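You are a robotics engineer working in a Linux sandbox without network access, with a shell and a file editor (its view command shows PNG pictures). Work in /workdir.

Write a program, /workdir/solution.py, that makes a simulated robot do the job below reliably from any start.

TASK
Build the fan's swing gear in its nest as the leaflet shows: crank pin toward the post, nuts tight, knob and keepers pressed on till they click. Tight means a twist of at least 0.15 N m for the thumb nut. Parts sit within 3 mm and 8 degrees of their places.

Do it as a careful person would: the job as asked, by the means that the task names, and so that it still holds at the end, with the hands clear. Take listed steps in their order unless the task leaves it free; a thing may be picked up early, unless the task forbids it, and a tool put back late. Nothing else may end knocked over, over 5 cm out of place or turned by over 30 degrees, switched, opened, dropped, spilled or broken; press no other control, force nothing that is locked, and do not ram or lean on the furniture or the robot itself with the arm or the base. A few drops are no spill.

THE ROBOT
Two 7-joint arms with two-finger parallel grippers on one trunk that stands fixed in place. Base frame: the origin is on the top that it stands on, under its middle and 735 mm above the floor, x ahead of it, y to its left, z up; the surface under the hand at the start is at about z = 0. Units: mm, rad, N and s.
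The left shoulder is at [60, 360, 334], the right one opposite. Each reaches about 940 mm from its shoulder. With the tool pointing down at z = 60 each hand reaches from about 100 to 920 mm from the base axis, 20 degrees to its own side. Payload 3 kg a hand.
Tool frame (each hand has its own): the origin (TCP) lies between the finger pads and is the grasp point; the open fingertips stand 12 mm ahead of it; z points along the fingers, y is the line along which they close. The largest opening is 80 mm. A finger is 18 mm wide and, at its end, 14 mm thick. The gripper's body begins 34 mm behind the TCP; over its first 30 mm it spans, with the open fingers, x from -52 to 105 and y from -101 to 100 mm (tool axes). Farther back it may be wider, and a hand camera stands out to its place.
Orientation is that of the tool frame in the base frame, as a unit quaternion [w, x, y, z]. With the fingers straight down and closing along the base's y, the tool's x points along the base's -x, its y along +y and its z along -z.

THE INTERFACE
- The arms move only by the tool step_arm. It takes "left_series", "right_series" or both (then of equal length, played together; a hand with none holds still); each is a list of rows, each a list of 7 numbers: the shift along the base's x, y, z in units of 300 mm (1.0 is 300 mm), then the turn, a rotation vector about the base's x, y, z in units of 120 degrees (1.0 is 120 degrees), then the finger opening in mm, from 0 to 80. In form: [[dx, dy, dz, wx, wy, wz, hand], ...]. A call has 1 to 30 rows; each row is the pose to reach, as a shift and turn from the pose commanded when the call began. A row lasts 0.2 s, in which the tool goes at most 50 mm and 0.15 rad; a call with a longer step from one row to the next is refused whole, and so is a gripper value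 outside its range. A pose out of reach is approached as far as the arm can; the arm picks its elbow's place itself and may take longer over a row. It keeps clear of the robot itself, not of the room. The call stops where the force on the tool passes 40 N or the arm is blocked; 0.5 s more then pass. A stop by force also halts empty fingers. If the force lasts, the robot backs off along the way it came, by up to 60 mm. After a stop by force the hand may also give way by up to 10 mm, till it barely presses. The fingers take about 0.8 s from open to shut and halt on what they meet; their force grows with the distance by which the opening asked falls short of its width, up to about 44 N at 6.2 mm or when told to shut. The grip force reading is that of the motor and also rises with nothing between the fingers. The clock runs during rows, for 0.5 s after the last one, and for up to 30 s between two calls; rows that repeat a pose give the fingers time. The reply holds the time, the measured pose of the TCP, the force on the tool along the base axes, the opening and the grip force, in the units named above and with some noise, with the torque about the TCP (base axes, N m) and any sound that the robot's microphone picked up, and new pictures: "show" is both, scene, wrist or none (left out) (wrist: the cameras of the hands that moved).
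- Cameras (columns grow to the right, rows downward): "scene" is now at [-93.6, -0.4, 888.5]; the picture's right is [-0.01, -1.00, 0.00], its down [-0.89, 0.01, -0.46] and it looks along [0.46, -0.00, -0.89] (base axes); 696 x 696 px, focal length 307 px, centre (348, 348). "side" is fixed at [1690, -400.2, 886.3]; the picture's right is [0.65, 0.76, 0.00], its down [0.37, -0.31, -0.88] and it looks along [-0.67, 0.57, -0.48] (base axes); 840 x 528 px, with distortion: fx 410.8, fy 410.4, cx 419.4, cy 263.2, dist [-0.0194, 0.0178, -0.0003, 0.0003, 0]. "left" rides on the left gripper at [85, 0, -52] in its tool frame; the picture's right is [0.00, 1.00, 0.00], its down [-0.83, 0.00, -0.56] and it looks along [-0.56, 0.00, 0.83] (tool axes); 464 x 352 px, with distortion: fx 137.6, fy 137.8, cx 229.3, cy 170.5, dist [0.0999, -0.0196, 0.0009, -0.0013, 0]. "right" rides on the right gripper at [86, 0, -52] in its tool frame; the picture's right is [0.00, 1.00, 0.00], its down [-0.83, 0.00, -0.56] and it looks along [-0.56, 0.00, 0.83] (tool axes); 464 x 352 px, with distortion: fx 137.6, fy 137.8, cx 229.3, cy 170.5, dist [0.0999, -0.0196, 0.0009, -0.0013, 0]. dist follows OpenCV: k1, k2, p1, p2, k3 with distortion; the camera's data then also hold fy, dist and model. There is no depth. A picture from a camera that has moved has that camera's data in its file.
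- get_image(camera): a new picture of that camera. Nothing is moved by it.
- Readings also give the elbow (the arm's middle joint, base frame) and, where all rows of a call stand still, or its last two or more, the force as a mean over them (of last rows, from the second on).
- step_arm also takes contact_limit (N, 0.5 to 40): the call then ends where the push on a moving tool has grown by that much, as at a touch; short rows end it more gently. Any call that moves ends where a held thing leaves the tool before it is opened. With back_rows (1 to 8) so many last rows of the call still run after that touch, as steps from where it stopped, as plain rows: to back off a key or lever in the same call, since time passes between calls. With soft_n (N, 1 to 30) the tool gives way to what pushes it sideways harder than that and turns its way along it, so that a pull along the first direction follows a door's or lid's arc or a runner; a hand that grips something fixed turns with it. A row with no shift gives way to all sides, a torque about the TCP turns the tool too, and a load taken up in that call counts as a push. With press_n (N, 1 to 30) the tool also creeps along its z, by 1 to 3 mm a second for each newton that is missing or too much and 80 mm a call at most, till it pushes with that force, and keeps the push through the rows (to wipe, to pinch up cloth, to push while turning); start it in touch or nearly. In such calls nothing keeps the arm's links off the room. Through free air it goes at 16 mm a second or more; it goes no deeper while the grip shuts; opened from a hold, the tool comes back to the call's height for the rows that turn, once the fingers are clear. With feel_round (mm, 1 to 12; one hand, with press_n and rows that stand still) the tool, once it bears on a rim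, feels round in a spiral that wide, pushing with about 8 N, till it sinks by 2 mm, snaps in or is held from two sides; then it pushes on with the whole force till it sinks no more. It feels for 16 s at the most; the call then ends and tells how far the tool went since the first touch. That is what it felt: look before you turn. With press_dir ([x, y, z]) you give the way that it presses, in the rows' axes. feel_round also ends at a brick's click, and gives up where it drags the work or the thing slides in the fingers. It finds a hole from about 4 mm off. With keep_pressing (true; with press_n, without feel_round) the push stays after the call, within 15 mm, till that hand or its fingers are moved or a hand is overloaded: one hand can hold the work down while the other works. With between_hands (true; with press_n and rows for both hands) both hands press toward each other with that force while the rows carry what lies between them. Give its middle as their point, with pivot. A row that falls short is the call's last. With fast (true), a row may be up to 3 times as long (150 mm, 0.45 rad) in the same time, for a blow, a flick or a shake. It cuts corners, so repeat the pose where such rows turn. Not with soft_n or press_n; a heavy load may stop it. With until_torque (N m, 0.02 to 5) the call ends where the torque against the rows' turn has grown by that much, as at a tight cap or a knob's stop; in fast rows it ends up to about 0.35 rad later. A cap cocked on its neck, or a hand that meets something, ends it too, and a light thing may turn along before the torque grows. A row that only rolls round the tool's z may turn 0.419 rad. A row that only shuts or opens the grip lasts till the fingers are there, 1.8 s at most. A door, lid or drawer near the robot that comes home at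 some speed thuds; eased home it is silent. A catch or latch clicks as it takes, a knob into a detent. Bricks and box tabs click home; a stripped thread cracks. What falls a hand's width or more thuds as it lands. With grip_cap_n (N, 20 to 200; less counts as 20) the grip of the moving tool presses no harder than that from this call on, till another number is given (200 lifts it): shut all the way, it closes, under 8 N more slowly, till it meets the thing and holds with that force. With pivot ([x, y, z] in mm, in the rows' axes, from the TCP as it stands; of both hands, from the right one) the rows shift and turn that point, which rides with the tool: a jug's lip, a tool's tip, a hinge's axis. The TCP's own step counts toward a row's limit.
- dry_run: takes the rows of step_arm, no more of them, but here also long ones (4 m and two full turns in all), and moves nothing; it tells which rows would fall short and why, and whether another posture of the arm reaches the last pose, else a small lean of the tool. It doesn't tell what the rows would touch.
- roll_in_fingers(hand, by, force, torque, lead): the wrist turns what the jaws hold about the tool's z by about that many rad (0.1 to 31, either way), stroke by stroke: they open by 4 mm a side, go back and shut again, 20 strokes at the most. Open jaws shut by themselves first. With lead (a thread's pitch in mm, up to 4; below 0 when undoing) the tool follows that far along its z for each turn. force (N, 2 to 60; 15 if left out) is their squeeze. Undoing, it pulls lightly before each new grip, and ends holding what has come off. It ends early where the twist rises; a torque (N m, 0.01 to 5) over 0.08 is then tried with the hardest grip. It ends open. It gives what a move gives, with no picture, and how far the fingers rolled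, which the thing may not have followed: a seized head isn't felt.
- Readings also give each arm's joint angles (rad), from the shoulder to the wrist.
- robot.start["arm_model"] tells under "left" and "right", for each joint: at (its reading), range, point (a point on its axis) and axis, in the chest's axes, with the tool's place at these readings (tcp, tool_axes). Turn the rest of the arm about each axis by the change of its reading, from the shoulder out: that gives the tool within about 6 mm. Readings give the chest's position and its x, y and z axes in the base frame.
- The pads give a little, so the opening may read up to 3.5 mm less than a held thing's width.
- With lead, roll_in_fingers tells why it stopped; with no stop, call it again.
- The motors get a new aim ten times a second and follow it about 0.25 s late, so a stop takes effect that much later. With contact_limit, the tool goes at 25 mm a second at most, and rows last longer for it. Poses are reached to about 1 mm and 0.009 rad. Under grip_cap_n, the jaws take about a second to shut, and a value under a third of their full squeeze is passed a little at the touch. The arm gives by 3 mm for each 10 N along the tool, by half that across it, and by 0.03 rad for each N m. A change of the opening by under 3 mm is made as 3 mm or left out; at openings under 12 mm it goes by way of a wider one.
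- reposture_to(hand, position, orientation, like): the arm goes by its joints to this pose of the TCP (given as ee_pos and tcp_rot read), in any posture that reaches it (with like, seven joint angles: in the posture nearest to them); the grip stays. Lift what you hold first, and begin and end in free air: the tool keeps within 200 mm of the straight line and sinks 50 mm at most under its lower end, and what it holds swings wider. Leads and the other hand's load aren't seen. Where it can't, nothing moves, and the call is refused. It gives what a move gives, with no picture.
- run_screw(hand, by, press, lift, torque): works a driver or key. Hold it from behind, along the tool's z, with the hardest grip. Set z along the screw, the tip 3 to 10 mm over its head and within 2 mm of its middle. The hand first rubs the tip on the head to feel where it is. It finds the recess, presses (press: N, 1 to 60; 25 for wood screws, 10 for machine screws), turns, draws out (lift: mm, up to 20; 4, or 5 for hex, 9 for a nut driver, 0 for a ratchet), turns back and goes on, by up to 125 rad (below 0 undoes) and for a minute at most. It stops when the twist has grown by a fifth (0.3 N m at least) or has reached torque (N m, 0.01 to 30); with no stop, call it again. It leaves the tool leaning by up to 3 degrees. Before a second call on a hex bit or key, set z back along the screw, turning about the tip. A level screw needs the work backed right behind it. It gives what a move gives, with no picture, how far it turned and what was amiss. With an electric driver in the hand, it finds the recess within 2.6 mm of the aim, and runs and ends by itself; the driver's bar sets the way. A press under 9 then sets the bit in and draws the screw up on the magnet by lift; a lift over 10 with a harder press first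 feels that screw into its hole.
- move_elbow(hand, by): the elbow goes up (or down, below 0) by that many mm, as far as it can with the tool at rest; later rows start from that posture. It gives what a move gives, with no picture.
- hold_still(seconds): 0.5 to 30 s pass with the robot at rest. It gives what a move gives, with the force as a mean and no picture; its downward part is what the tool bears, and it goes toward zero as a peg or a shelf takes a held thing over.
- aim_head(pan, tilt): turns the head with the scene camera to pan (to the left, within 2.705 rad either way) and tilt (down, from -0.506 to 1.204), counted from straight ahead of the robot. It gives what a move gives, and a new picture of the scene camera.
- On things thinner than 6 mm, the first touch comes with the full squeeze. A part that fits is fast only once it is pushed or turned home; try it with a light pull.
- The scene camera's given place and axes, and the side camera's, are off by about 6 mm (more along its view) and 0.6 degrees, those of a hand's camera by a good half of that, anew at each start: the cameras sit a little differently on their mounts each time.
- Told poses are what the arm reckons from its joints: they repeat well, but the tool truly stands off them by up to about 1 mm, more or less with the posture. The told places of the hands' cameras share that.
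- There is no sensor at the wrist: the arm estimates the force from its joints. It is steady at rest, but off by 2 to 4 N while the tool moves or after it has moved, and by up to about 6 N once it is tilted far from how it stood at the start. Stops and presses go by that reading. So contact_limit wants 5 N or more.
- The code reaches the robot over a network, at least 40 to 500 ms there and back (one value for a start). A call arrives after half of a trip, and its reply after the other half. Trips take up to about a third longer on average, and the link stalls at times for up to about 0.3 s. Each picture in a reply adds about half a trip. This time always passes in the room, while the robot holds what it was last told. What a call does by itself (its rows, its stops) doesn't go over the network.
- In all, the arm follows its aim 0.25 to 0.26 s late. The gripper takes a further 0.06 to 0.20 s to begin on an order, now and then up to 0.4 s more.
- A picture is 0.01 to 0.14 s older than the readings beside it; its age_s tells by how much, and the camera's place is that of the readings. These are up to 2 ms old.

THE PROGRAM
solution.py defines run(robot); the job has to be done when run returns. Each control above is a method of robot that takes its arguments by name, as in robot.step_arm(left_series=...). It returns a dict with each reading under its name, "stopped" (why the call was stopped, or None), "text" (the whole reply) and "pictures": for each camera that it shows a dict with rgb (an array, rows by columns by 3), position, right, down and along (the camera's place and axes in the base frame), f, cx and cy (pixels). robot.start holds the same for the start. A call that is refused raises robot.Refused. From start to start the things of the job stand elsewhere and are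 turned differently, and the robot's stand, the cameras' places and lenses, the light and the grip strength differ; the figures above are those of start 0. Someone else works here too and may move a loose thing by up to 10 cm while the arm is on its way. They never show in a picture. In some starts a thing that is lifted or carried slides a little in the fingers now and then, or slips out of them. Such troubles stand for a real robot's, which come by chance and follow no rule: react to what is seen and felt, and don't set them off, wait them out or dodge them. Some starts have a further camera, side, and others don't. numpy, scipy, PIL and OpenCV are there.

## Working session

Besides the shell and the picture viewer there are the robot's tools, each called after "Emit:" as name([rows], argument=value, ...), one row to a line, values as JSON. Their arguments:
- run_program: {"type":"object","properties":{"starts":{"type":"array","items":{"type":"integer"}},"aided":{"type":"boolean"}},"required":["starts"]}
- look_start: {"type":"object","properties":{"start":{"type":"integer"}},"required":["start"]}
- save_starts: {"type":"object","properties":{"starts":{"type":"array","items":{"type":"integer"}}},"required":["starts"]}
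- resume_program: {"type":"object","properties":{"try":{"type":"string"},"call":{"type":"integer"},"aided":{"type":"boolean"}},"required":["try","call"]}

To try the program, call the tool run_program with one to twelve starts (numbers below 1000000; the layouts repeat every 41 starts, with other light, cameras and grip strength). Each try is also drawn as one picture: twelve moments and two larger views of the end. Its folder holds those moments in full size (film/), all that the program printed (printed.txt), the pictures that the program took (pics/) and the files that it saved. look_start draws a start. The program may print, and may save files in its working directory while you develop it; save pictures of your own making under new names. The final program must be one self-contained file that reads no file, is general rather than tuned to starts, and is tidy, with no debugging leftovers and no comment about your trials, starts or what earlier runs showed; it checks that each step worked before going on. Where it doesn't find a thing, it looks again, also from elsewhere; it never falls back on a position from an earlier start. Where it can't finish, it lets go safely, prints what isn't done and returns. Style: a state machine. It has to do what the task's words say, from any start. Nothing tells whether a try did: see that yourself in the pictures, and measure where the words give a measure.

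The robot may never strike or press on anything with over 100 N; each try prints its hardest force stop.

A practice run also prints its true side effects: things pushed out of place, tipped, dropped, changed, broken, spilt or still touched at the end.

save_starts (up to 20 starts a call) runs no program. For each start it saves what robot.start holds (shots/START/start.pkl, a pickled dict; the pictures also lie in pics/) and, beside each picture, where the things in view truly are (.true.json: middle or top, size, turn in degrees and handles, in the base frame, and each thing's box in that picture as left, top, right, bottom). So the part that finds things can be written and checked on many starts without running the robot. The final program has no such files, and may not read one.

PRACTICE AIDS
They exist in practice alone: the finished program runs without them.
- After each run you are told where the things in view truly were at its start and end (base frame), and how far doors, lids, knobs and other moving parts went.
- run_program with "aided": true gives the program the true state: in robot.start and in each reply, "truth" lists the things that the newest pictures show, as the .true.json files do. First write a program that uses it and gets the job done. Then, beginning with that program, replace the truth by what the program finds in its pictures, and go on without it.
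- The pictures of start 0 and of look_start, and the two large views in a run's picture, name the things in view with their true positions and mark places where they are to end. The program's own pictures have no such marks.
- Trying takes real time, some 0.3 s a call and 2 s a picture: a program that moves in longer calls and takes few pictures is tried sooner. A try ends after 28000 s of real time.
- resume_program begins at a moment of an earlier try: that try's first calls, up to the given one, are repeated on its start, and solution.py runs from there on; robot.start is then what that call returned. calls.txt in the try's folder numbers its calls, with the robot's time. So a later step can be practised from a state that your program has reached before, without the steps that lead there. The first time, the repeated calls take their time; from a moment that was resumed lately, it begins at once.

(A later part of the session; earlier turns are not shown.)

```bash
cd /workdir && cat src/30_shapes.py src/35_parts.py
```

```text
# ---------------------------------------------------------------- shapes

class Cylinder:
    """An upright cylinder with an optional bore."""

    def __init__(self, radius, z0, z1, at=(0, 0), bore=0.0):
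        self.radius, self.z0, self.z1, self.at, self.bore = radius, z0, z1, vec(*at), bore
        self.holes = [(*at, bore)] if bore else []

    def distance(self, points):
        r = np.hypot(points[..., 0] - self.at[0], points[..., 1] - self.at[1])
        out = np.maximum(r - self.radius, self.bore - r) if self.bore else r - self.radius
        along = np.maximum(self.z0 - points[..., 2], points[..., 2] - self.z1)
        return np.hypot(np.maximum(out, 0), np.maximum(along, 0)) + np.minimum(np.maximum(out, along), 0)

    def creases(self):
        return [circle(r, (*self.at, z)) for r in (self.radius, self.bore) if r for z in (self.z0, self.z1)]

    @cached_property
    def hull(self):
        return np.vstack([circle(self.radius, (*self.at, z))[0][::2] for z in (self.z0, self.z1)])

    def outline(self, eye):
        x, y = eye[:2] - self.at
        sides = np.arctan2(y, x) + vec(1, -1) * np.arccos(self.radius / max(self.radius, np.hypot(x, y)))
        feet = self.at + self.radius * np.stack([np.cos(sides), np.sin(sides)], 1)
        return [segment((*foot, self.z0), (*foot, self.z1)) for foot in feet]


class Box:
    """A box along the axes, with optional upright holes given as (x, y, radius)."""

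    def __init__(self, x, y, z, holes=()):
        self.low, self.high = np.sort(np.array([x, y, z], float)).T
        self.z0, self.z1, self.holes = self.low[2], self.high[2], holes

    def distance(self, points):
        out = np.maximum(self.low - points, points - self.high)
        distance = np.linalg.norm(np.maximum(out, 0), axis=-1) + np.minimum(out.max(-1), 0)
        for x, y, radius in self.holes:
            distance = np.maximum(distance, radius - np.hypot(points[..., 0] - x, points[..., 1] - y))
        return distance

    def creases(self):
        corners = [np.where(pick, self.high, self.low) for pick in np.ndindex(2, 2, 2)]
        sides = [segment(corners[i], corners[i + bit]) for bit in (1, 2, 4) for i in range(8) if not i & bit]
        return sides + [circle(radius, (x, y, self.high[2])) for x, y, radius in self.holes]

    @cached_property
    def hull(self):
        return self.grid(40)

    def outline(self, eye):
        return []

    def grid(self, spacing):
        """Points on its faces."""
        axes = [np.linspace(a, b, int((b - a) / spacing) + 2) for a, b in zip(self.low, self.high)]
        points = np.stack(np.meshgrid(*axes), -1).reshape(-1, 3)
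        return points[self.distance(points) > -0.01]


def circle(radius, centre):
    a = np.linspace(0, 2 * np.pi, int(np.clip(6 * radius, 16, 64)), endpoint=False)
    return (centre + radius * np.stack([np.cos(a), np.sin(a), 0 * a], 1),
            np.stack([-np.sin(a), np.cos(a), 0 * a], 1))


def segment(a, b):
    a, b = vec(*a), vec(*b)
    count = int(min(np.linalg.norm(b - a) / 1.5, 32))
    along = (np.arange(count)[:, None] + 0.5) / max(count, 1)
    return a + along * (b - a), 0 * along + unit(b - a)


def peepholes(solid, eye):
    """For each hole through a solid, the points round what an eye sees through it."""
    for x, y, radius in solid.holes:
        ends = np.array([circle(radius, (x, y, z))[0] for z in (solid.z0, solid.z1)])
        crossing = ends + (eye - ends) * (ends[::-1] - ends)[..., 2:] / ((eye - ends)[..., 2:] + 1e-6)
        through = np.linalg.norm(crossing[..., :2] - (x, y), axis=-1) < radius
        if through.sum() > 2:
            yield ends[through]


def joined(curves):
    return np.vstack([p for p, _ in curves]), np.vstack([t for _, t in curves])


class Shape:
    """A union of solids, with the edges that a camera can see of it."""

    def __init__(self, *solids):
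        self.solids = solids

    def distance(self, points):
        return np.min([solid.distance(points) for solid in self.solids], 0)

    def all_creases(self):
        return joined([curve for solid in self.solids for curve in solid.creases()])

    def is_crease(self, points, tangents):
        """False where the solids join flush, or the point lies inside."""
        u = unit(np.cross(tangents, (0.3, 0.5, 0.8)))
        a = np.linspace(0, 2 * np.pi, 16, endpoint=False)[:, None, None]
        share = (self.distance(points + 0.3 * (np.cos(a) * u + np.sin(a) * np.cross(tangents, u))) < 0).mean(0)
        return (np.abs(share - 0.5) > 0.15) & (share < 0.9) & (share > 0.1)

    @cached_property
    def creases(self):
        points, tangents = self.all_creases()
        keep = self.is_crease(points, tangents)
        return points[keep], tangents[keep]

    @cached_property
    def centre(self):
        return (self.creases[0].min(0) + self.creases[0].max(0)) / 2

    @cached_property
    def radius(self):
        return np.linalg.norm(self.creases[0] - self.centre, axis=1).max()

    def edges(self, eye):
        return joined([self.creases] + [curve for solid in self.solids for curve in solid.outline(eye)])


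class Body:
    """A shape at a pose."""

    def __init__(self, shape, pose, colour='grey'):
        self.shape, self.pose, self.colour = shape, pose, colour

    @property
    def centre(self):
        return self.pose(self.shape.centre)

    @property
    def points(self):
        return self.pose(self.shape.creases[0])

    def distance(self, points):
        return self.shape.distance(self.pose.inv()(points))

    def gap(self, points, limit):
        """The least distance to some points, up to a limit."""
        near = points[np.linalg.norm(points - self.centre, axis=1) < self.shape.radius + limit]
        return self.distance(near).min(initial=limit)

    def hides(self, points, eye):
        """Which points lie behind this body as seen from eye."""
        points, eye = self.pose.inv()(points), self.pose.inv()(eye)
        toward, length = unit(eye - points), np.linalg.norm(eye - points, axis=1)
        travelled, hidden = np.full(len(points), 1.2), np.zeros(len(points), bool)
        live = np.flatnonzero(np.linalg.norm(np.cross(self.shape.centre - points, toward), axis=1) < self.shape.radius)
        while len(live):
            gap = self.shape.distance(points[live] + travelled[live, None] * toward[live])
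            hidden[live] = gap < -0.15
            travelled[live] += np.maximum(gap, 1.5)
            live = live[~hidden[live] & (travelled[live] < length[live] - 25)]
        return hidden


FINGERTIP = 12.0


def hand_solids(opening):
    """The gripper in its tool frame: body, camera, the lump opposite it, and the fingers."""
    solids = [Box((-30, 30), (-101, 101), (-100, -34)), Box((70, 105), (-20, 20), (-75, -50)),
              Box((-52, -30), (-20, 20), (-90, -44))]
    for side in (1, -1):
        for x, y, z in ((9, (0, 14), (-6, FINGERTIP)), (10, (3, 22), (-20, -6)), (11, (6, 27), (-34, -20))):
            solids.append(Box((-x, x), side * (opening / 2 + vec(*y)), z))
    return solids


@lru_cache
def hand_corners(opening):
    return np.vstack([box.grid(1000) for box in hand_solids(opening)])


@lru_cache
def hand_points(opening):
    """Points on the gripper's surface, in its tool frame."""
    solids = hand_solids(opening)
    return np.vstack([box.grid(6) for box in solids[:3]] + [box.grid(4) for box in solids[3:]])


# ---------------------------------------------------------------- the parts
# The board's frame has its origin in the middle of the board's top; the case's frame is the same while
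# the case sits in its nest. The post is toward -y. Each round part has its axis along its own z.

BOARD_TOP, WALL_Y = 12.0, -660.0
SPINDLE_Y, AXLE_Y, CRANK_Y, POST_Y, SLOT_Y, STUD_X, CRANK_THROW = 32.0, 6.0, -24.0, -88.0, 51.4, 41.0, 7.0
SIDES = (1, -1)

CASE = Shape(
    Box((-29, 29), (-53, 63), (0, 12), holes=[(0, y, 2.7) for y in (SPINDLE_Y, AXLE_Y, CRANK_Y)]),
    Box((-29, 29), (-53, -50), (12, 26)), Box((-29, 29), (60, 63), (12, 26)), Box((-11, 11), (-99, -53), (0, 8)),
    Cylinder(6, 8, 52, (0, POST_Y)), Cylinder(2.9, 52, 66, (0, POST_Y)),
    *[Box((26 * s, 29 * s), y, (12, top)) for s in SIDES
      for y, top in (((-53, 46.9), 26), ((46.9, 55.9), 17.2), ((55.9, 63), 26))],
    *[Cylinder(r, z0, z1, (STUD_X * s, 0)) for s in SIDES for r, z0, z1 in ((8, 0, 45), (2.7, 45, 61))])
FIXTURES = [
    Shape(Box((-20, 20), (63.5, 77), (0, 10)), Box((-15, 15), (-113, -99.5), (0, 10)),
          *[Box((29.5 * s, 43 * s), y, (0, 10)) for s in SIDES for y in ((-50, -18), (8, 40))]),
    Shape(*[Box((x - 1, x + 1), (158, 182), (0, 12)) for x in (-88, -31)]),
    *[Shape(Box((x - 13, x + 13), (y - 13, y + 13), (0, 9))) for x, y in ((-90, 250), (-90, 320), (30, 240))],
    Shape(*[Box((-32, -18), (y - 4, y + 4), (0, 8)) for y in (-178.5, -221.5)]),
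    Shape(Cylinder(3.7, 0, 3.5, (-100, -170)))]
BOARD = Shape(Box((-160, 160), (-420, 420), (-BOARD_TOP, 0)))
BOARD_SIDES = Shape(Box((-160, 160), (-420, 420), (-30, -7)))
LABEL = Shape(Box((-159, -137), (-57, 57), (-1, 0)))
TABLE = Box((-410, 300), (WALL_Y + 8, 515), (-100, 200))
LEAFLET, LEAFLET_PLACE = Shape(Box((0, 200), (-228, 228), (0, 305))), Pose((171, 0, -BOARD_TOP), rot_y(rad(29)))


class Kind:
    """A kind of part.

    grip is the point that goes between the pads and width what they close on. entry is how far above its
    seat the part first meets anything, and proud how far above it rests till it is screwed or pressed on.
    sides are the headings from which it can be gripped (None: any), and fits the turns about its z that
    leave it looking the same (None: any). tilt is how its z leans when it rests on the bare board, and
    home is its pose in its holder.
    """

    def __init__(self, name, colour, solids, grip, width, entry, proud=0, sides=None, fits=None, two_ended=False,
                 tilt=0, home=None):
        self.name, self.colour, self.shape = name, colour, Shape(*solids)
        self.grip, self.width, self.entry, self.proud = vec(*grip), width, entry, proud
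        self.sides, self.fits, self.two_ended, self.tilt, self.home = sides, fits, two_ended, rad(tilt), home
        self.height = np.ptp(self.shape.creases[0][:, 2])
        self.girth = np.sort(np.ptp(self.shape.creases[0], axis=0))[1]


ALONG_X, ALONG_Y = rot_y(np.pi / 2), rot_z(-np.pi / 2)
SHAFT = Kind('worm shaft', 'grey', [Cylinder(6.8, -47, -31.5), Cylinder(3.8, -31.5, 36), Cylinder(5.5, -24, 24)],
             (0, 0, -41), 14, 11, tilt=90, home=Pose((-60, 170, 14), ALONG_X))
AXLE = Kind('idler axle', 'brass', [Cylinder(2.7, 0, 38.6)],
            (0, 0, 30), 5.5, 9, two_ended=True, tilt=90, home=Pose((-90, 320, 0)))
SPINDLE = Kind('clutch spindle', 'grey',
               [Cylinder(2.7, 0, 9), Cylinder(7.7, 9, 15), Cylinder(3.9, 15, 54.5), Cylinder(2.7, 54.5, 63)],
               (0, 0, 42), 8, 9, tilt=90, home=Pose((-90, 250, 0)))
IDLER = Kind('idler gear', 'red', [Cylinder(18, 0, 6.2, bore=2.9), Cylinder(8.1, 6.2, 22.3, bore=2.9)],
             (0, 0, 18), 16, 30)
CRANK = Kind('crank gear', 'grey',
             [Cylinder(2.7, 0, 16), Cylinder(22.2, 16, 22), Cylinder(5.8, 22, 39.5), Cylinder(10.9, 39.5, 49.5),
              Cylinder(2.7, 49.5, 63.3, (CRANK_THROW, 0))],
             (0, 0, 43.5), 22, 15, fits=[0], tilt=39)
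WORM_GEAR = Kind('worm gear', 'green', [Cylinder(14.1, 0, 6.1, bore=3.9), Cylinder(7.6, 6.1, 15.6, bore=3.9)],
                 (0, 0, 14), 15, 48)
SPRING = Kind('clutch spring', 'grey', [Cylinder(6.1, 0, 9.7, bore=4.7)], (0, 0, 8), 12.5, 32, two_ended=True)
LID = Kind('lid', 'grey',
           [Box((-63, 53), (-29, 29), (19, 22), holes=[(-SPINDLE_Y, 0, 4.6), (-CRANK_Y, 0, 11.7)]),
            Box((-63, -60), (-29, 29), (0, 19)), Box((50, 53), (-29, 29), (0, 19)),
            *[Box((-63, 53), (26 * s, 29 * s), (0, 19)) for s in SIDES],
            *[Box((-7, 7), (29 * s, 36 * s), (19, 22)) for s in SIDES],
            *[Cylinder(9, 19, 22, (0, STUD_X * s), bore=4.1) for s in SIDES]],
           (-23, 0, 13), 58, 21, sides=[0, 180], fits=[0])
NUT = Kind('thumb nut', 'brass', [Cylinder(6, 0, 4, bore=3.4), Cylinder(12.6, 4, 13, bore=3.4)],
           (0, 0, 9), 24.5, 13, proud=6.5)
LINK = Kind('link', 'grey',
            [Box((-23.5, 23.5), (-6, 6), (0, 5)), *[Cylinder(7.5, 0, 5, (28.5 * s, 0), bore=3.8) for s in SIDES]],
            (0, 0, 4.5), 12, 14, sides=[0, 180], fits=[0, 180], two_ended=True, home=Pose((-25, -200, 8), ALONG_Y))
KNOB = Kind('pull knob', 'grey', [Cylinder(10, 0, 6, bore=3), Cylinder(10, 6, 17), Cylinder(9, 17, 18)],
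            (0, 0, 13), 20, 9, proud=2.5)
KEEPER = Kind('keeper', 'blue', [Cylinder(6.5, 0, 6, bore=3), Cylinder(6.5, 6, 11), Cylinder(5.5, 11, 12)],
              (0, 0, 8), 13, 9, proud=2)

# The leaflet's steps: each part and its seat in the case's frame.
STEPS = [(SHAFT, Pose((0, SLOT_Y, 21), ALONG_X)),
         (AXLE, Pose((0, AXLE_Y, 3))), (SPINDLE, Pose((0, SPINDLE_Y, 3))),
         (IDLER, Pose((0, AXLE_Y, 12))),
         (CRANK, Pose((0, CRANK_Y, 3), ALONG_Y)), (WORM_GEAR, Pose((0, SPINDLE_Y, 18))),
         (SPRING, Pose((0, SPINDLE_Y, 34))),
         (LID, Pose((0, 0, 26), ALONG_Y)),
         (NUT, Pose((STUD_X, 0, 48))), (NUT, Pose((-STUD_X, 0, 48))),
         (LINK, Pose((0, (CRANK_Y - CRANK_THROW + POST_Y) / 2, 52.3), ALONG_Y)),
         (KNOB, Pose((0, SPINDLE_Y, 57.5))),
         (KEEPER, Pose((0, CRANK_Y - CRANK_THROW, 57.3))), (KEEPER, Pose((0, POST_Y, 57.3)))]


class Part(Body):
    def __init__(self, kind, pose):
        super().__init__(kind.shape, pose, kind.colour)
        self.kind = kind

    def lies_at(self, pose):
        return np.linalg.norm(self.centre - pose(self.shape.centre)) < 3 and angle_between(self.pose.axis, pose.axis) < rad(8)
```

```bash
cd /workdir && cat src/50_vision.py
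```

```text
# ---------------------------------------------------------------- pictures

def nudge(x):
    """A small change of pose from a shift in mm and a turn in rad."""
    return Pose(x[:3], rot_vec(x[3:6]))


def camera_pose(data):
    axes = np.stack([data['right'], data['down'], data['along']], 1)
    return Pose(data['position'], Rotation.from_matrix(axes).as_matrix())


def ramp(x, low, high):
    return np.clip((x - low) / (high - low), 0, 1)


# How much a pixel has of a colour, from its log(red / green) and log(blue / green) less those of the board.
TINTS = {'grey': lambda r, b: ramp(0.35 * b - r, 0, 0.2) * ramp(0.35 * b - r, 0.5, 0.36),
         'red': lambda r, b: ramp(r + 0.25 * b, 0.25, 0.55),
         'green': lambda r, b: ramp(-r, 0.2, 0.5) * ramp(b, 0.35, 0.15),
         'blue': lambda r, b: ramp(b, 0.35, 0.6),
         'brass': lambda r, b: ramp(-b, 0.15, 0.55) * ramp(r, -0.25, -0.05)}


class Lens:
    """A hand camera: where it is told to sit on the tool, and the correction found for that."""

    def __init__(self, data, tool):
        self.on_tool = tool.inv() @ camera_pose(data)
        self.correction = Pose()
        self.board_chroma = np.zeros(2)


class Picture:
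    """A hand camera's picture, with the tool pose and the opening at which it was taken."""

    def __init__(self, data, lens, opening):
        self.data, self.lens, self.opening = data, lens, opening
        self.rgb = np.asarray(data['rgb'], np.float32)
        self.told = camera_pose(data)
        self.tool = self.told @ lens.on_tool.inv()

    @property
    def camera(self):
        return self.told @ self.lens.correction

    def pixels(self, seen):
        """Pixels of points in the camera's frame."""
        data = self.data
        depth = np.maximum(seen[..., 2], 1e-3)
        x, y = np.clip(seen[..., 0] / depth, -2, 2), np.clip(seen[..., 1] / depth, -2, 2)
        k1, k2, p1, p2, k3 = data.get('dist', np.zeros(5))
        r2 = np.minimum(x * x + y * y, 4.5)
        radial = 1 + r2 * (k1 + r2 * (k2 + r2 * k3))
        u = x * radial + 2 * p1 * x * y + p2 * (r2 + 2 * x * x)
        v = y * radial + p1 * (r2 + 2 * y * y) + 2 * p2 * x * y
        return np.stack([data['cx'] + data['f'] * u, data['cy'] + data.get('fy', data['f']) * v], -1)

    def project(self, points):
        return self.pixels(self.camera.inv()(points))

    def cast(self, pixels, height):
        """The points at a height that the pixels look at."""
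        data, camera = self.data, self.camera
        matrix = np.array([[data['f'], 0, data['cx']], [0, data.get('fy', data['f']), data['cy']], [0, 0, 1]])
        flat = cv2.undistortPoints(np.reshape(pixels, (-1, 1, 2)).astype(float), matrix, vec(*data['dist']))[:, 0]
        rays = np.c_[flat, np.ones(len(flat))] @ camera.R.T
        return camera.p + rays * (height - camera.p[2]) / np.minimum(rays[:, 2:], -0.02)

    def sample(self, pixels, image=None):
        image = self.rgb if image is None else image
        flat = pixels.reshape(-1, pixels.shape[-2], 2).astype(np.float32)
        values = cv2.remap(image, flat, None, cv2.INTER_CUBIC, borderMode=cv2.BORDER_REPLICATE)
        return values.reshape(pixels.shape[:-1] + image.shape[2:])

    @cached_property
    def usable(self):
        """The pixels that show neither the gripper nor the picture's rim."""
        mask = np.zeros(self.rgb.shape[:2], np.uint8)
        for box in hand_solids(self.opening)[3:]:
            hull = cv2.convexHull(self.project(self.tool(box.grid(8))).round().astype(np.int32))
            cv2.fillConvexPoly(mask, hull, 1)
        mask[int(self.project(self.tool((20, 0, -34)))[1]) - 4:] = 1
        mask[[0, -1]] = mask[:, [0, -1]] = 1
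        return cv2.dilate(mask, np.ones((5, 5), np.uint8)) == 0

    def indices(self, pixels):
        rows, columns = self.rgb.shape[:2]
        whole = np.clip(pixels, 0, (columns - 1, rows - 1)).round().astype(int)
        return whole[..., 1], whole[..., 0]

    def shows(self, pixels):
        return self.usable[self.indices(pixels)]

    @cached_property
    def chroma(self):
        logs = np.log(cv2.GaussianBlur(self.rgb, (0, 0), 0.6) + 4)
        return logs[..., ::2] - logs[..., 1:2]

    def tint(self, colour):
        return TINTS[colour](*np.moveaxis(self.chroma - self.lens.board_chroma, -1, 0)).astype(np.float32)

    def silhouette(self, *bodies, holes=True):
        """The pixels that some bodies cover."""
        mask = np.zeros(self.rgb.shape[:2], np.uint8)
        for body in bodies:
            to_camera = self.camera.inv() @ body.pose
            for solid in body.shape.solids:
                loops = [to_camera(loop) for loop in (solid.hull, *(peepholes(solid, to_camera.inv().p) if holes else ()))]
                loops = [self.pixels(loop[loop[:, 2] > 2]) for loop in loops]
                cv2.fillPoly(mask, [cv2.convexHull(np.int32(8 * loop)) for loop in loops if len(loop)], 1, shift=3)
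        return mask

    def shadow_of(self, bodies):
        """The pixels in which large bodies hide the table."""
        rows, columns = self.rgb.shape[:2]
        ground = self.cast(np.mgrid[2:rows:4, 2:columns:4][::-1].transpose(1, 2, 0), 0.0)
        hidden = np.any([body.hides(ground, self.camera.p) for body in bodies], 0)
        return cv2.resize(np.uint8(hidden).reshape(-1, (columns + 1) // 4), (columns, rows), interpolation=cv2.INTER_NEAREST)

    def visible_edges(self, body, others=()):
        """Points and tangents, in the body's frame, of the edges that this picture shows of it."""
        eye = self.camera.p
        points, tangents = body.shape.edges(body.pose.inv()(eye))
        world = body.pose(points)
        keep = self.shows(self.project(world))
        for blocker in (body, *others):
            keep[keep] = ~blocker.hides(world[keep], eye)
        return points[keep], tangents[keep]

    @cached_property
    def edge_maps(self):
        """For eight directions, how clearly an edge runs that way at or next to each pixel."""
        smooth = cv2.GaussianBlur(self.rgb, (0, 0), 0.6)
        du, dv = (cv2.Sobel(smooth, cv2.CV_32F, *order, ksize=1) for order in ((1, 0), (0, 1)))
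        across = [contrast(dv * np.cos(a) - du * np.sin(a)) for a in np.arange(8) * np.pi / 8]
        maps = [np.clip((across[i] - across[(i + 4) % 8] - 3) / 12, 0, 1).astype(np.float32) for i in range(8)]
        return np.array([(cv2.GaussianBlur(m, (0, 0), 0.8) - 0.3) * self.usable for m in maps])

    def edge_scores(self, points, tangents, shifts):
        """How well model edges, given in the base frame, meet the picture's edges for each shift."""
        scores = []
        for some in np.array_split(shifts, len(shifts) * len(points) // 300000 + 1):
            pixels = self.project(points + some[:, None])
            along = self.project(points + 0.5 * tangents + some[:, None]) - pixels
            direction = np.round(np.arctan2(along[..., 1], along[..., 0]) * 8 / np.pi).astype(int) % 8
            scores.append(self.edge_maps[(direction, *self.indices(pixels))].sum(1))
        return np.concatenate(scores)

    def edge_match(self, body, shifts, others=(), every=1):
        points, tangents = self.visible_edges(body, others)
        return self.edge_scores(body.pose(points[::every]), tangents[::every] @ body.pose.R.T, shifts)

    def find_edges(self, pixels, normals, reach):
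        """How far along its normal each pixel is from an edge, and how distinct that edge is."""
        steps = np.arange(-reach - 1.5, reach + 1.6, 0.5)
        line = pixels[:, None] + steps[:, None] * normals[:, None]
        sideways = normals[:, None, ::-1] * (1, -1)
        profile = np.mean([self.sample(line + s * sideways) for s in (-1, 0, 1)], 0)
        strength = contrast(profile[:, 2:] - profile[:, :-2])
        left, middle, right = strength[:, :-2], strength[:, 1:-1], strength[:, 2:]
        steps = steps[2:-2]
        score = np.where((middle >= left) & (middle > right), middle, 0) * np.exp(-0.7 * (steps / reach) ** 2)
        rows, best = np.arange(len(pixels)), score.argmax(1)
        left, middle, right = left[rows, best], middle[rows, best], right[rows, best]
        offset = steps[best] + 0.25 * np.clip((left - right) / np.minimum(left + right - 2 * middle, -1e-6), -1, 1)
        return offset, np.where(score[rows, best] > 0, np.clip((middle - 4) / 10, 0, 1), 0)


def contrast(slope):
    """The size of a colour difference, with changes of hue counted more than those of brightness."""
    hue = slope - slope.mean(-1, keepdims=True)
    return np.sqrt((slope ** 2).mean(-1) + 3 * (hue ** 2).mean(-1))


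def lattice(x, y, z, step):
    """Shifts up to x, y and z either way."""
    axes = [np.arange(-(size // step), size // step + 1) * step for size in (x, y, z)]
    return np.stack(np.meshgrid(*axes), -1).reshape(-1, 3).astype(float)


def normals_of(pixels_of, points, tangents):
    along = unit(pixels_of(points + 0.2 * tangents) - pixels_of(points - 0.2 * tangents))
    return along[:, ::-1] * (1, -1)


def fit_edges(views, spread, reaches=(5, 3.5, 2.5, 1.5, 1.5)):
    """Fits parameters, starting from zero, so that model edges lie on the pictures' edges.

    A view is (picture, points, tangents, place): place(x) is the model's pose in the camera's frame.
    spread is how far each parameter is expected to be off. Returns the parameters and the share of the
    model's edges that was found in the pictures.
    """
    spread = np.asarray(spread, float)
    free = np.flatnonzero(spread > 0)
    x, support = np.zeros(len(spread)), 0.0
    views = [view for view in views if len(view[1])]
    for reach in reaches if views else ():
        slopes, offsets, weights = [], [], []
        for picture, points, tangents, place in views:
            pose = place(x)
            pixels = picture.pixels(pose(points))
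            normals = normals_of(lambda p: picture.pixels(pose(p)), points, tangents)
            offset, weight = picture.find_edges(pixels, normals, reach)
            moved = [picture.pixels(place(x + 1e-3 * spread * (np.arange(len(x)) == i))(points)) for i in free]
            slopes.append((((np.array(moved) - pixels) * normals).sum(-1) / 1e-3).T)
            offsets.append(offset)
            weights.append(weight)
        slopes, offsets, weights = np.vstack(slopes), np.concatenate(offsets), np.concatenate(weights)
        step = np.zeros(len(free))
        for scale in (1.0, 0.6, 0.35, 0.35):
            trust = weights / (1 + ((offsets - slopes @ step) / (scale * reach)) ** 2) ** 2
            step = np.linalg.solve(slopes.T @ (trust[:, None] * slopes) + np.eye(len(free)),
                                   slopes.T @ (trust * offsets) - x[free] / spread[free])
        x[free] += step * spread[free]
        support = float(np.mean(weights * (np.abs(offsets - slopes @ step) < 0.9)))
    return x, support


def fit_body(body, pictures, spread, others=(), axes=np.eye(3), reaches=(4, 3, 2, 1.5, 1.5)):
    """The pose at which a body best meets the pictures' edges, and the share of its edges found there.

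    spread gives how far it may be shifted along, and turned about, the given axes.
    """
    def moved(x):
        return body.pose.turned(rot_vec(axes @ x[3:]), body.centre).shifted(axes @ x[:3])

    views = [(picture, *picture.visible_edges(body, others), lambda x, to=picture.camera.inv(): to @ moved(x))
             for picture in pictures]
    x, support = fit_edges(views, spread, reaches)
    return moved(x), support
```

```bash
cd /workdir && cat src/70_find.py src/75_scout.py dev/harness.py dev/load.py dev/tr.py dev/run_full.py
```

```text
# ---------------------------------------------------------------- finding a part and how it lies

Fit = namedtuple('Fit', 'score pose contrast support')
LOOKALIKES = {'grey': ('grey', 'green', 'blue', 'brass', 'any')}


def disc(radius):
    return cv2.getStructuringElement(cv2.MORPH_ELLIPSE, (2 * int(radius) + 1,) * 2)


def spread_directions(step):
    """Rotations that point z all over the sphere, about a step apart."""
    return [rot_z(heading) @ rot_y(tilt) for tilt in np.linspace(0, np.pi, round(np.pi / step) + 1)
            for heading in np.linspace(0, 2 * np.pi, max(round(2 * np.pi * np.sin(tilt) / step), 1), endpoint=False)]


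class Search:
    """The search for one kind of part among all that is known to stand on the table."""

    MARGIN = 120

    def __init__(self, cell, kind):
        self.cell, self.kind = cell, kind
        self.known = cell.things() + cell.scenery()
        self.tint, self.padded_tint = lru_cache(self.tint), lru_cache(self.padded_tint)

    def tint(self, picture):
        """The picture in the part's colour; NaN where something known could look the same."""
        colours = LOOKALIKES.get(self.kind.colour, (self.kind.colour, 'any'))
        unsure = picture.silhouette(*[body for body in self.cell.things() if body.colour in colours], holes=False)
        unsure |= picture.shadow_of([body for body in self.cell.scenery() if body.colour in colours])
        unsure = cv2.dilate(unsure, disc(2)) | ~picture.usable
        if self.kind.colour != 'grey':
            unsure |= picture.rgb[..., 1] > 245
        return np.where(unsure, np.nan, picture.tint(self.kind.colour))

    # -- where

    def patches(self, picture, points, cell_size):
        """For a level grid of points, how much of a patch of the part's colour and size lies there."""
        pixels = picture.project(points)
        tint = self.tint(picture)[picture.indices(pixels)]
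        tint[TABLE.distance(self.cell.board.inv()(points)) > 0] = np.nan
        filled = np.nan_to_num(tint, nan=1.0)
        patches = cv2.morphologyEx(filled, cv2.MORPH_TOPHAT, disc((0.8 * self.kind.girth + 4) / cell_size))
        middle, around = (cv2.GaussianBlur(patches * np.isfinite(tint), (0, 0), share * self.kind.girth / cell_size)
                          for share in (0.3, 1.0))
        return middle - around

    def level_grid(self, middle, size, cell_size):
        grid = lattice(size, size, 0, cell_size)
        return (middle + grid).reshape(round(len(grid) ** 0.5), -1, 3)

    def sightings(self, picture):
        """Places where a picture may show the part, each with a score."""
        eye = picture.camera.p
        points = self.level_grid(eye * (1, 1, 0) + UP * (self.cell.board.p[2] + 5), 280, 2)
        score = self.patches(picture, points, 2) * ramp(np.linalg.norm(points - eye, axis=-1), 520, 200)
        peaks = (score == ndimage.maximum_filter(score, int(self.kind.shape.radius) + 5)) & (score > 0.12)
        return list(zip(score[peaks], points[peaks]))

    def meeting_point(self, pictures, near):
        """The point near a guess at which all pictures show a patch like the part, and its score."""
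        found, size = [], 30 + self.kind.shape.radius
        for height in self.cell.ground(near) + np.arange(5, 75, 7):
            points = self.level_grid(near * (1, 1, 0) + UP * height, size + self.kind.girth, size / 30)
            score = np.min([self.patches(picture, points, size / 30) for picture in pictures], 0)
            score *= ramp(np.linalg.norm((points - near)[..., :2], axis=-1), size + 10, 0) ** 0.5 * (1 - height / 200)
            found.append((score.max(), points.reshape(-1, 3)[score.argmax()]))
            if len(pictures) == 1:
                break
        return max(found, key=lambda pair: pair[0])

    # -- how it lies

    def padded_tint(self, picture):
        return np.pad(np.nan_to_num(self.tint(picture), nan=0.4), self.MARGIN, constant_values=0.4)

    def contrasts(self, picture, part, shifts):
        """For each shift, how much more of the part's colour lies inside its outline than just outside."""
        inside = picture.silhouette(part)
        if not inside.any():
            return np.zeros(len(shifts))
        x, y, w, h = cv2.boundingRect(inside)
        inside = np.pad(inside[y:y + h, x:x + w], 5)
        ring = cv2.dilate(inside, disc(3 + (w + h > 70))) - inside
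        moves = picture.project(part.centre + shifts) - picture.project(part.centre)
        reach = int(min(np.abs(moves).max() + 2, self.MARGIN - 5))
        x, y = x + self.MARGIN - 5 - reach, y + self.MARGIN - 5 - reach
        window = self.padded_tint(picture)[y:y + h + 10 + 2 * reach, x:x + w + 10 + 2 * reach]
        scores = cv2.matchTemplate(window, np.float32(inside / inside.sum() - ring / ring.sum()), cv2.TM_CCORR)
        return ndimage.map_coordinates(scores, (moves + reach).T[::-1], order=1)

    def shifted_best(self, pictures, pose, shifts):
        part = Part(self.kind, pose)
        scores = np.mean([self.contrasts(picture, part, shifts) for picture in pictures], 0)
        sunk = self.cell.ground(part.centre + shifts) - part.points[:, 2].min() - shifts[:, 2]
        scores -= 0.03 * np.maximum(sunk - 2 - BOARD_TOP * self.cell.by_the_edge(part), 0)
        return scores.max(), pose.shifted(shifts[scores.argmax()])

    def climb(self, pictures, pose, turns):
        """Turns and shifts the part for as long as its outline fits better."""
        radius = self.kind.shape.radius
        best = self.shifted_best(pictures, pose, lattice(6, 6, 6, 1) * (radius + 25) / 50)
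        for turn in turns:
            for _ in range(3):
                score, pose = best
                for axis, side in product(pose.R.T[:2 + (self.kind.fits is not None)], SIDES):
                    tried = best[1].turned(rot_vec(axis * side * turn), best[1](self.kind.shape.centre))
                    best = max(best, self.shifted_best(pictures, tried, lattice(3, 3, 3, 1) * (radius + 25) / 60),
                               key=lambda pair: pair[0])
                if best[0] < score + 0.004:
                    break
        return best

    def rough_poses(self, pictures, point):
        """Poses whose outline fits: the best upright one, and the best few that lie otherwise."""
        kind, shape = self.kind, self.kind.shape
        rolls = rad(np.arange(0, 360, 20)) if kind.sides else [0.0]
        shifts = lattice(6, 6, 4, 1) * (shape.radius + 12) / 10
        found = [self.shifted_best(pictures, Pose(point - R @ shape.centre, R), shifts)
                 for R in (tilt @ rot_z(roll) for tilt in spread_directions(rad(45 if kind.sides else 22.5)) for roll in rolls)]
        upright = max(found[:len(rolls)], key=lambda pair: pair[0])[1]
        starts = []
        for _, pose in sorted(found, key=lambda pair: -pair[0]):
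            if len(starts) < 4 and all(abs(pose.axis @ other.axis) < 0.88 for other in starts):
                starts.append(pose)
        poses = [self.climb(pictures, upright, [])[1]] + [self.climb(pictures, pose, rad([12, 6, 3]))[1] for pose in starts]
        flips = [np.eye(3), rot_y(np.pi)] + [rot_z(np.pi), rot_z(np.pi) @ rot_y(np.pi)] * bool(kind.sides)
        return [pose @ Pose().turned(flip, shape.centre) for pose in poses for flip in flips]

    def edge_evidence(self, pictures, pose, shifts):
        scores = [picture.edge_match(Part(self.kind, pose), shifts, self.known) for picture in pictures]
        return np.mean(scores, 0) / len(self.kind.shape.creases[0])

    def polished(self, pictures, pose, tilt=0.08):
        """Fits the edges, starting from a rough pose."""
        kind, nowhere = self.kind, np.zeros((1, 3))
        shifts = lattice(3, 3, 3, 1) * (kind.shape.radius + 40) / 70
        pose = pose.shifted(shifts[self.edge_evidence(pictures, pose, shifts).argmax()])
        spread = (1.5, 1.5, 1.5, tilt, tilt, 0.08 * (kind.fits is not None))
        pose, support = fit_body(Part(kind, pose), pictures, spread, self.known, pose.R)
        contrast, evidence = self.shifted_best(pictures, pose, nowhere)[0], self.edge_evidence(pictures, pose, nowhere)[0]
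        bonus = 0.12 if self.cell.by_the_edge(Part(kind, pose)) else 0.3
        return Fit(contrast + 2 * evidence + bonus * (tilt == 0), pose, contrast, support)

    def resting_poses(self, fits):
        """The poses to be expected near those that were fitted: level, or in the part's holder."""
        poses = []
        for fit in fits:
            part = Part(self.kind, fit.pose)
            if not poses and angle_between(part.pose.axis, UP) < rad(20):
                poses.append(part.pose.turned(rot_vec(np.cross(part.pose.axis, UP)), part.centre))
        if self.kind.home is not None:
            holder = Part(self.kind, self.cell.board @ self.kind.home)
            poses += [holder.pose] * bool(holder.distance(Part(self.kind, fits[0].pose).centre) < 10)
        return [Pose(pose.p, rot_z(pose.yaw)) if pose.axis[2] > 0.9 else pose for pose in poses]

    def with_pin_found(self, pictures, pose):
        """The crank turned about its axis till its pin meets the pictures."""
        pin, shifts = Shape(CRANK.shape.solids[-1]), lattice(0.5, 0.5, 0.5, 0.5)
        poses = [pose @ Pose(R=rot_z(turn)) for turn in rad(np.arange(0, 360, 6))]
        return max(poses, key=lambda turned: sum(
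            picture.edge_match(Body(pin, turned), shifts, [Part(CRANK, turned)]) for picture in pictures).max())

    def best_fit(self, pictures, point):
        """How the part most likely lies near a point."""
        fits = sorted((self.polished(pictures, pose) for pose in self.rough_poses(pictures, point)), key=lambda fit: -fit.score)
        fit = max(fits[:1] + [self.polished(pictures, pose, 0) for pose in self.resting_poses(fits)], key=lambda fit: fit.score)
        if self.kind is CRANK:
            fit = self.polished(pictures, self.with_pin_found(pictures, fit.pose), 0.03 * (fit.pose.axis[2] < 0.9999))
        if self.kind.two_ended and fit.pose.axis[2] < 0:
            fit = fit._replace(pose=fit.pose @ Pose().turned(rot_y(np.pi), self.kind.shape.centre))
        return fit


# ---------------------------------------------------------------- keeping a map of the loose parts

# Large parts come first, so that no small one is seen in a corner of them.
SEARCH_ORDER = [LID, CRANK, SHAFT, LINK, SPINDLE, IDLER, WORM_GEAR, NUT, AXLE, KEEPER, KNOB, SPRING]
NEAR_SPOTS = [(70, 330), (70, 120), (70, -180), (70, -380), (-130, -170), (-130, -400)]
FAR_SPOTS = [(0, -560), (-280, -130), (-280, 130), (-130, 100), (-130, 330), (0, 470)]
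SHINY = (SPRING, SPINDLE, SHAFT, AXLE)


class Scout:
    """Finds the parts that are not on the map, and checks those that are."""

    def __init__(self, cell):
        self.cell = cell
        self.random = np.random.default_rng(0)

    def missing(self):
        wanted = Counter(kind for kind, _ in STEPS)
        wanted.subtract(part.kind for part in self.cell.loose + self.cell.fitted)
        return [kind for kind in SEARCH_ORDER for _ in range(wanted[kind])]

    def close_up(self, kind, point, earlier):
        """One more picture of a place, with the hand above any part whose place is not known."""
        floor = max([LOOK_HEIGHT] + [BOARD_TOP + 15 + other.height for other in self.missing()])
        distance = max(80, 2.2 * kind.shape.radius + 30)
        return self.cell.look_at(point, distance, rad(45 if earlier else 10), CLOSE_SIGHT, floor, unlike=earlier)

    def near(self, part):
        """Where a part is, as close pictures show it within some mm of its place on the map, and how clearly."""
        pictures, others = [], self.cell.things(part)
        shifts, spread = lattice(3, 3, 8, 1) + 4 * UP, (1, 1, 1, 0.03, 0.03, 0.03 * (part.kind.fits is not None))
        for _ in range(3):
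            pictures.append(self.close_up(part.kind, part.centre, pictures))
            if len(pictures) > 1:
                shift = shifts[sum(picture.edge_match(part, shifts, others, 2) for picture in pictures).argmax()]
                fits = [fit_body(Part(part.kind, pose), pictures, spread, others, reaches=(2.5, 2, 1.5, 1.5))
                        for pose in (part.pose, part.pose.shifted(shift))]
                pose, support = fits[int(fits[1][1] > fits[0][1] + 0.03)]
                found = Part(part.kind, pose)
                dev('  near seat', found.centre - part.centre, np.degrees(rot_log(pose.R @ part.pose.R.T)), round(support, 2), 'TRUE', [(t[0] - part.centre, t[1:]) for t in true(pictures[-1], part.kind)])  #DEV
                if support > 0.3 and found.lies_at(part.pose):
                    break
        return found, support

    def settled(self, part):
        """A level part that all but touches the ground is set on it."""
        gap = part.points[:, 2].min() - self.cell.ground(part.centre)
        if part.pose.axis[2] > 0.9999 and abs(gap) < 2.5:
            part.pose = part.pose.raised(-gap)
        return part

    def inspect(self, kind, point):
        """Looks closely at a place, and maps the part if it is there. Returns whether it is."""
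        search, pictures = Search(self.cell, kind), []
        for _ in range(3):
            pictures.append(self.close_up(kind, point, pictures))
            score, point = search.meeting_point(pictures[-2:], point)
            dev('  inspect', kind.name, point, round(score, 2))  #DEV
            if score < 0.1:
                return False
            if len(pictures) > 1:
                fit = search.best_fit(pictures, point)
                dev('  fit', kind.name, Part(kind, fit.pose).centre, fit.pose.axis, round(np.degrees(fit.pose.yaw)), np.round(fit[::2] + fit[3:], 2), true(pictures[-1], kind))  #DEV
                if fit.contrast > (0.3 if kind in SHINY else 0.5) and fit.support > 0.35:
                    self.cell.loose.append(self.settled(Part(kind, fit.pose)))
                    return True
        return False

    def follow_up(self, kind, views, rejected):
        """Inspects the likeliest places at which some pictures show a kind of part."""
        search, tries = Search(self.cell, kind), 0
        for score, point in sorted((seen for view in views for seen in search.sightings(view)), key=lambda seen: -seen[0]):
            if tries < 3 and all(np.linalg.norm(point - old) > 30 for old in rejected):
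                dev('  sighting', kind.name, point, round(score, 2))  #DEV
                tries += 1
                try:
                    if self.inspect(kind, point):
                        return
                except NoView:
                    pass
                rejected.append(point)

    def survey(self, around=None):
        """Looks over the table in widening rounds till no part is missing, first round a point if one is given."""
        cell, rejected = self.cell, defaultdict(list)
        rounds = [[cell.board((*spot, 0)) for spot in spots] for spots in (NEAR_SPOTS, FAR_SPOTS, NEAR_SPOTS)]
        if around is not None:
            rounds.insert(0, [vec(*around[:2], cell.board.p[2])])
        for spots in rounds:
            if self.missing():
                views = [cell.look_at(spot + self.random.normal(0, 10, 3) * (1, 1, 0), 150, rad(28)) for spot in spots]
                for kind in self.missing():
                    self.follow_up(kind, views, rejected[kind])


import pickle,time,re,copy,io
np.set_printoptions(precision=2,suppress=True,linewidth=200)
DEV_SETBACKS=8;LOG=[];TRACE=[];CK={};TRUTH={};CALLS=[0]
KINDS={k.name:k for k,_ in STEPS}
TN={'gear case lid':'lid','swing link':'link','link keeper':'keeper'}
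class Counted:
    def __init__(s,r): s.r=r; s.start=r.start; s.Refused=r.Refused
    def __getattr__(s,n):
        f=getattr(s.r,n)
        def g(**k):
            try: r=f(**k)
            except s.Refused as e: TRACE.append((CALLS[0],n,k,'refused '+str(e))); raise
            CALLS[0]+=1; TRACE.append((CALLS[0],n,k,{a:b for a,b in r.items() if a!='pictures'}))
            snd=[l for l in r.get('text','').split('\n') if re.search('heard|slid|slip|left the|crack',l)]
            if snd: print('   SOUND',CALLS[0],snd)
            return r
        return g
def photo(s,hand):
    r=s.robot.get_image(camera=hand); d=r['pictures'][hand]
    p=Picture(d,s.lenses[hand],s.arms[hand].width); p.n=len(LOG); p.truth=r.get('truth')
    e=dict(hand=hand,data={**d,'rgb':cv2.imencode('.png',np.asarray(d['rgb']))[1]},opening=p.opening,truth=p.truth,tag=getattr(s,'tag',''),t=s.reply['time_s'],call=CALLS[0])
    with open('log.pkl','ab') as f: pickle.dump(e,f)
    LOG.append(0); return p
Cell.photo=photo
def pack(o):
    if isinstance(o,Pose): return ('#P',o.p,o.R)
    if isinstance(o,Part): return ('#Part',o.kind.name,pack(o.pose),{k:pack(v) for k,v in vars(o).items() if k not in('kind','pose','shape','colour')},id(o))
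    if isinstance(o,Plan): return ('#Plan',{k:pack(v) for k,v in o._asdict().items()})
    if isinstance(o,Grip): return ('#G',pack(o.pose),o.width)
    if isinstance(o,Kind): return ('#K',o.name)
    if isinstance(o,Picture): return ('#None',)
    if isinstance(o,(list,tuple)): return type(o)(pack(x) for x in o)
    if isinstance(o,dict): return {k:pack(v) for k,v in o.items()}
    return o
def unpack(o,memo):
    if isinstance(o,tuple) and o and isinstance(o[0],str) and o[0][0]=='#':
        if o[0]=='#None': return None
        if o[0]=='#P': return Pose(o[1],o[2])
        if o[0]=='#K': return KINDS[o[1]]
        if o[0]=='#Part':
            if o[4] not in memo:
                memo[o[4]]=Part(KINDS[o[1]],unpack(o[2],memo)); vars(memo[o[4]]).update(unpack(o[3],memo))
            return memo[o[4]]
        if o[0]=='#G': return Grip(unpack(o[1],memo),o[2],0)
        d=unpack(o[1],memo)
        if 'grasp' in d: d['grip']=Grip(d.pop('grasp'),d['part'].kind.width,0)
        return Plan(**d)
    if isinstance(o,(list,tuple)): return type(o)(unpack(x,memo) for x in o)
    if isinstance(o,dict): return {k:unpack(v,memo) for k,v in o.items()}
    return o
def snapshot(j):
    c=j.cell
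    return copy.deepcopy(pack(dict(job={k:v for k,v in vars(j).items() if k not in('robot','cell','scout') and not callable(v) or isinstance(v,Pose)},
        cell={k:v for k,v in vars(c).items() if k not in('robot','reply','arms','lenses','case')},case=c.case.pose,reply={k:v for k,v in c.reply.items() if k!='pictures'},
        arms={h:{k:v for k,v in vars(a).items() if k not in('cell','robot')} for h,a in c.arms.items()},lenses={h:vars(l) for h,l in c.lenses.items()})))
def revive(robot,d):
    d=unpack(d,{}); j=Job.__new__(Job); c=j.cell=Cell.__new__(Cell); j.robot=c.robot=robot
    vars(j).update(d['job']); vars(c).update(d['cell']); c.reply=d['reply']; c.case=Body(CASE,d['case']); c.arms={}; c.lenses={}
    for h in HANDS:
        a=c.arms[h]=Arm.__new__(Arm); a.cell,a.robot=c,robot; vars(a).update(d['arms'][h])
        l=c.lenses[h]=Lens.__new__(Lens); vars(l).update(d['lenses'][h])
        if 'error' in vars(l): l.correction=nudge(vars(l).pop('error'))
    j.scout=Scout(c); return j
def restore(robot,run,call,state=None):
    ck=pickle.load(open(f'/workdir/runs/{run}/ck.pkl','rb')); CK.update({k:v for k,v in ck.items() if k[0]<=call})
    key=[k for k in ck if k[0]==call and state in(None,k[2])][0]; CALLS[0]=call
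    j=revive(Counted(robot),ck[key]); return j,getattr(j,key[2])
def dump(j):
    pickle.dump(CK,open('ck.pkl','wb')); pickle.dump(TRACE,open('trace.pkl','wb'))
def drive(j,state,until=None):
    try:
        while state:
            n=state.__name__; j.cell.tag=f'{j.step} {n}'; CK[CALLS[0],j.step,n]=snapshot(j)
            print(f'[{CALLS[0]}] t={j.cell.reply["time_s"]:.0f} cpu={time.process_time():.0f} pic={len(LOG)} step {j.step} {STEPS[j.step][0].name if j.step<len(STEPS) else ""}: {n}')
            if until and until(j,n): break
            try: state=state()
            except (Trouble,j.robot.Refused) as t:
                print('  TROUBLE',j.step,t); j.setbacks+=1; state=j.recover
            if state and j.setbacks>DEV_SETBACKS: print('  TROUBLE gave up'); state=j.give_up()
    finally: dump(j)
def extra(r):
    keys=('time_s','left_','right_','chest','head','truth','picture')
    return [l for l in r['text'].split('\n') if not l.startswith(keys)]
def true(p,kind): return [(np.array(t['centre']),t.get('yaw'),t.get('tilt')) for t in (p.truth or []) if TN.get(t['name'],t['name'])==kind.name]
def dt(t): return f'{t.p} yaw {np.degrees(tool_yaw(t)):.0f} lean {np.degrees(np.arcsin(t.R[2,0])):.0f}'
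def dev(*a): print(*[re.sub(r'np\.float\d\d|array','',str(x)) for x in a],flush=True)
def practise(start):
    import sys,traceback
    out=sys.stdout; sys.stdout=open('dev.txt','w'); j,state,*until=start()
    try: drive(j,state,*until)
    except Exception: traceback.print_exc(file=sys.stdout); traceback.print_exc(limit=-2,file=out)
    finally: sys.stdout.close(); sys.stdout=out
    print('step',j.step,'t',round(j.cell.reply['time_s']),'cpu',round(time.process_time()),[l[10:60] for l in open('dev.txt').read().split('\n') if 'TROUBLE' in l or 'in its seat' in l][:8])
import glob,pickle,sys,time
for f in sorted(glob.glob('/workdir/src/*.py')): exec(compile(open(f).read(),f,'exec'))
sys.path.insert(0,'/workdir/dev')
import view as V
np.set_printoptions(precision=2,suppress=True,linewidth=200)
def q2R(q): return Rotation.from_quat([q[1],q[2],q[3],q[0]]).as_matrix()
def overlay(p,B,half,n=400,centre=None,gain=1.1,dots=True):
    p.rgb; c=p.camera; d={**p.data,'position':c.p,'right':c.R[:,0],'down':c.R[:,1],'along':c.R[:,2]}
    Bs=B if isinstance(B,list) else [B]
    im,f=V.vcam(d,Bs[0].centre if centre is None else centre,half,n,gain)
    for b in Bs if dots else ():
        for u in f(b.pose(p.visible_edges(b,[o for o in Bs if o is not b])[0])): cv2.circle(im,tuple(np.clip((u*16),-1e6,1e6).astype(int).tolist()),10,(255,0,255),-1,cv2.LINE_AA,4)
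    return im[:n,:n]
exec(open('/workdir/dev/harness.py').read())
class NoRobot:
    start=None; Refused=Exception
def ck(run,call,state=None):
    return restore(NoRobot,run,call,state)[0]
def entries(run):
    f=open(f'/workdir/runs/{run}/log.pkl','rb')
    while f.peek(1):
        e=pickle.load(f)
        if isinstance(e,list): yield from e
        else: yield e
class Lazy(Picture):
    def __init__(s,data,lens,opening):
        s.data,s.lens,s.opening=data,lens,opening; s.told=camera_pose(data); s.tool=s.told@lens.on_tool.inv()
    @cached_property
    def rgb(s):
        if s.data['rgb'].ndim<3: s.data['rgb']=cv2.imdecode(s.data['rgb'],1)
        return np.asarray(s.data['rgb'],np.float32)
def pics(run,j):
    out=[]
    for e in entries(run):
        p=Lazy(e['data'],j.cell.lenses[e['hand']],e['opening']); p.truth,p.tag,p.hand,p.call=e['truth'],e['tag'],e['hand'],e['call']; p.n=len(out); out.append(p)
    for l in j.cell.lenses.values():
        if 'board_chroma' not in vars(l): l.board_chroma=np.median(np.vstack([j.cell.bare_board(p) for p in out if p.lens is l and p.tag in('cal','survey')] or [np.array([[.16,-.31]])]),0)
    return out
def dt(t): return f'{t.p} yaw {np.degrees(tool_yaw(t)):.0f} lean {np.degrees(np.arcsin(t.R[2,0])):.0f}'
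def last(run):
    c=pickle.load(open(f'/workdir/runs/{run}/ck.pkl','rb')); k=max(c); return revive(NoRobot,c[k])
import pickle,sys,numpy as np
np.set_printoptions(precision=2,suppress=True,linewidth=200)
T=pickle.load(open(f'/workdir/runs/{sys.argv[1]}/trace.pkl','rb')); a,b=int(sys.argv[2]),int(sys.argv[3]); t0=0
for n,name,k,r in T:
    if isinstance(r,str):
        if a<=n<=b: print(n,name,k.get('hand'),np.array(k.get('position',0)),r[:150])
        continue
    t=r.get('time_s',t0); h=k.get('hand') or ('left' if 'left_series' in k else 'right')
    if a<=n<=b:
        o={x:y for x,y in k.items() if x not in('hand','position','orientation','like','left_series','right_series')}
        ex=[l[:220] for l in r.get('text','').split('\n') if not l.startswith(('time_s','left_','right_','chest','head','truth','picture')) and l and name!='get_image']
        print(n,'%.1f +%.1f'%(t,t-t0),name[:6],h[0],len(k.get(h+'_series',[])),o,*([np.array(r[h+'_ee_pos']).round(1),np.array(r[h+'_joint angles']),r[h+'_grip_width'],np.array(r[h+'_ft_force']).round(0)] if h+'_ee_pos' in r else []),*ex)
    t0=t
def run(robot):
    def start():
        j=Job(Counted(robot)); return j,j.find_case
    practise(start)
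```

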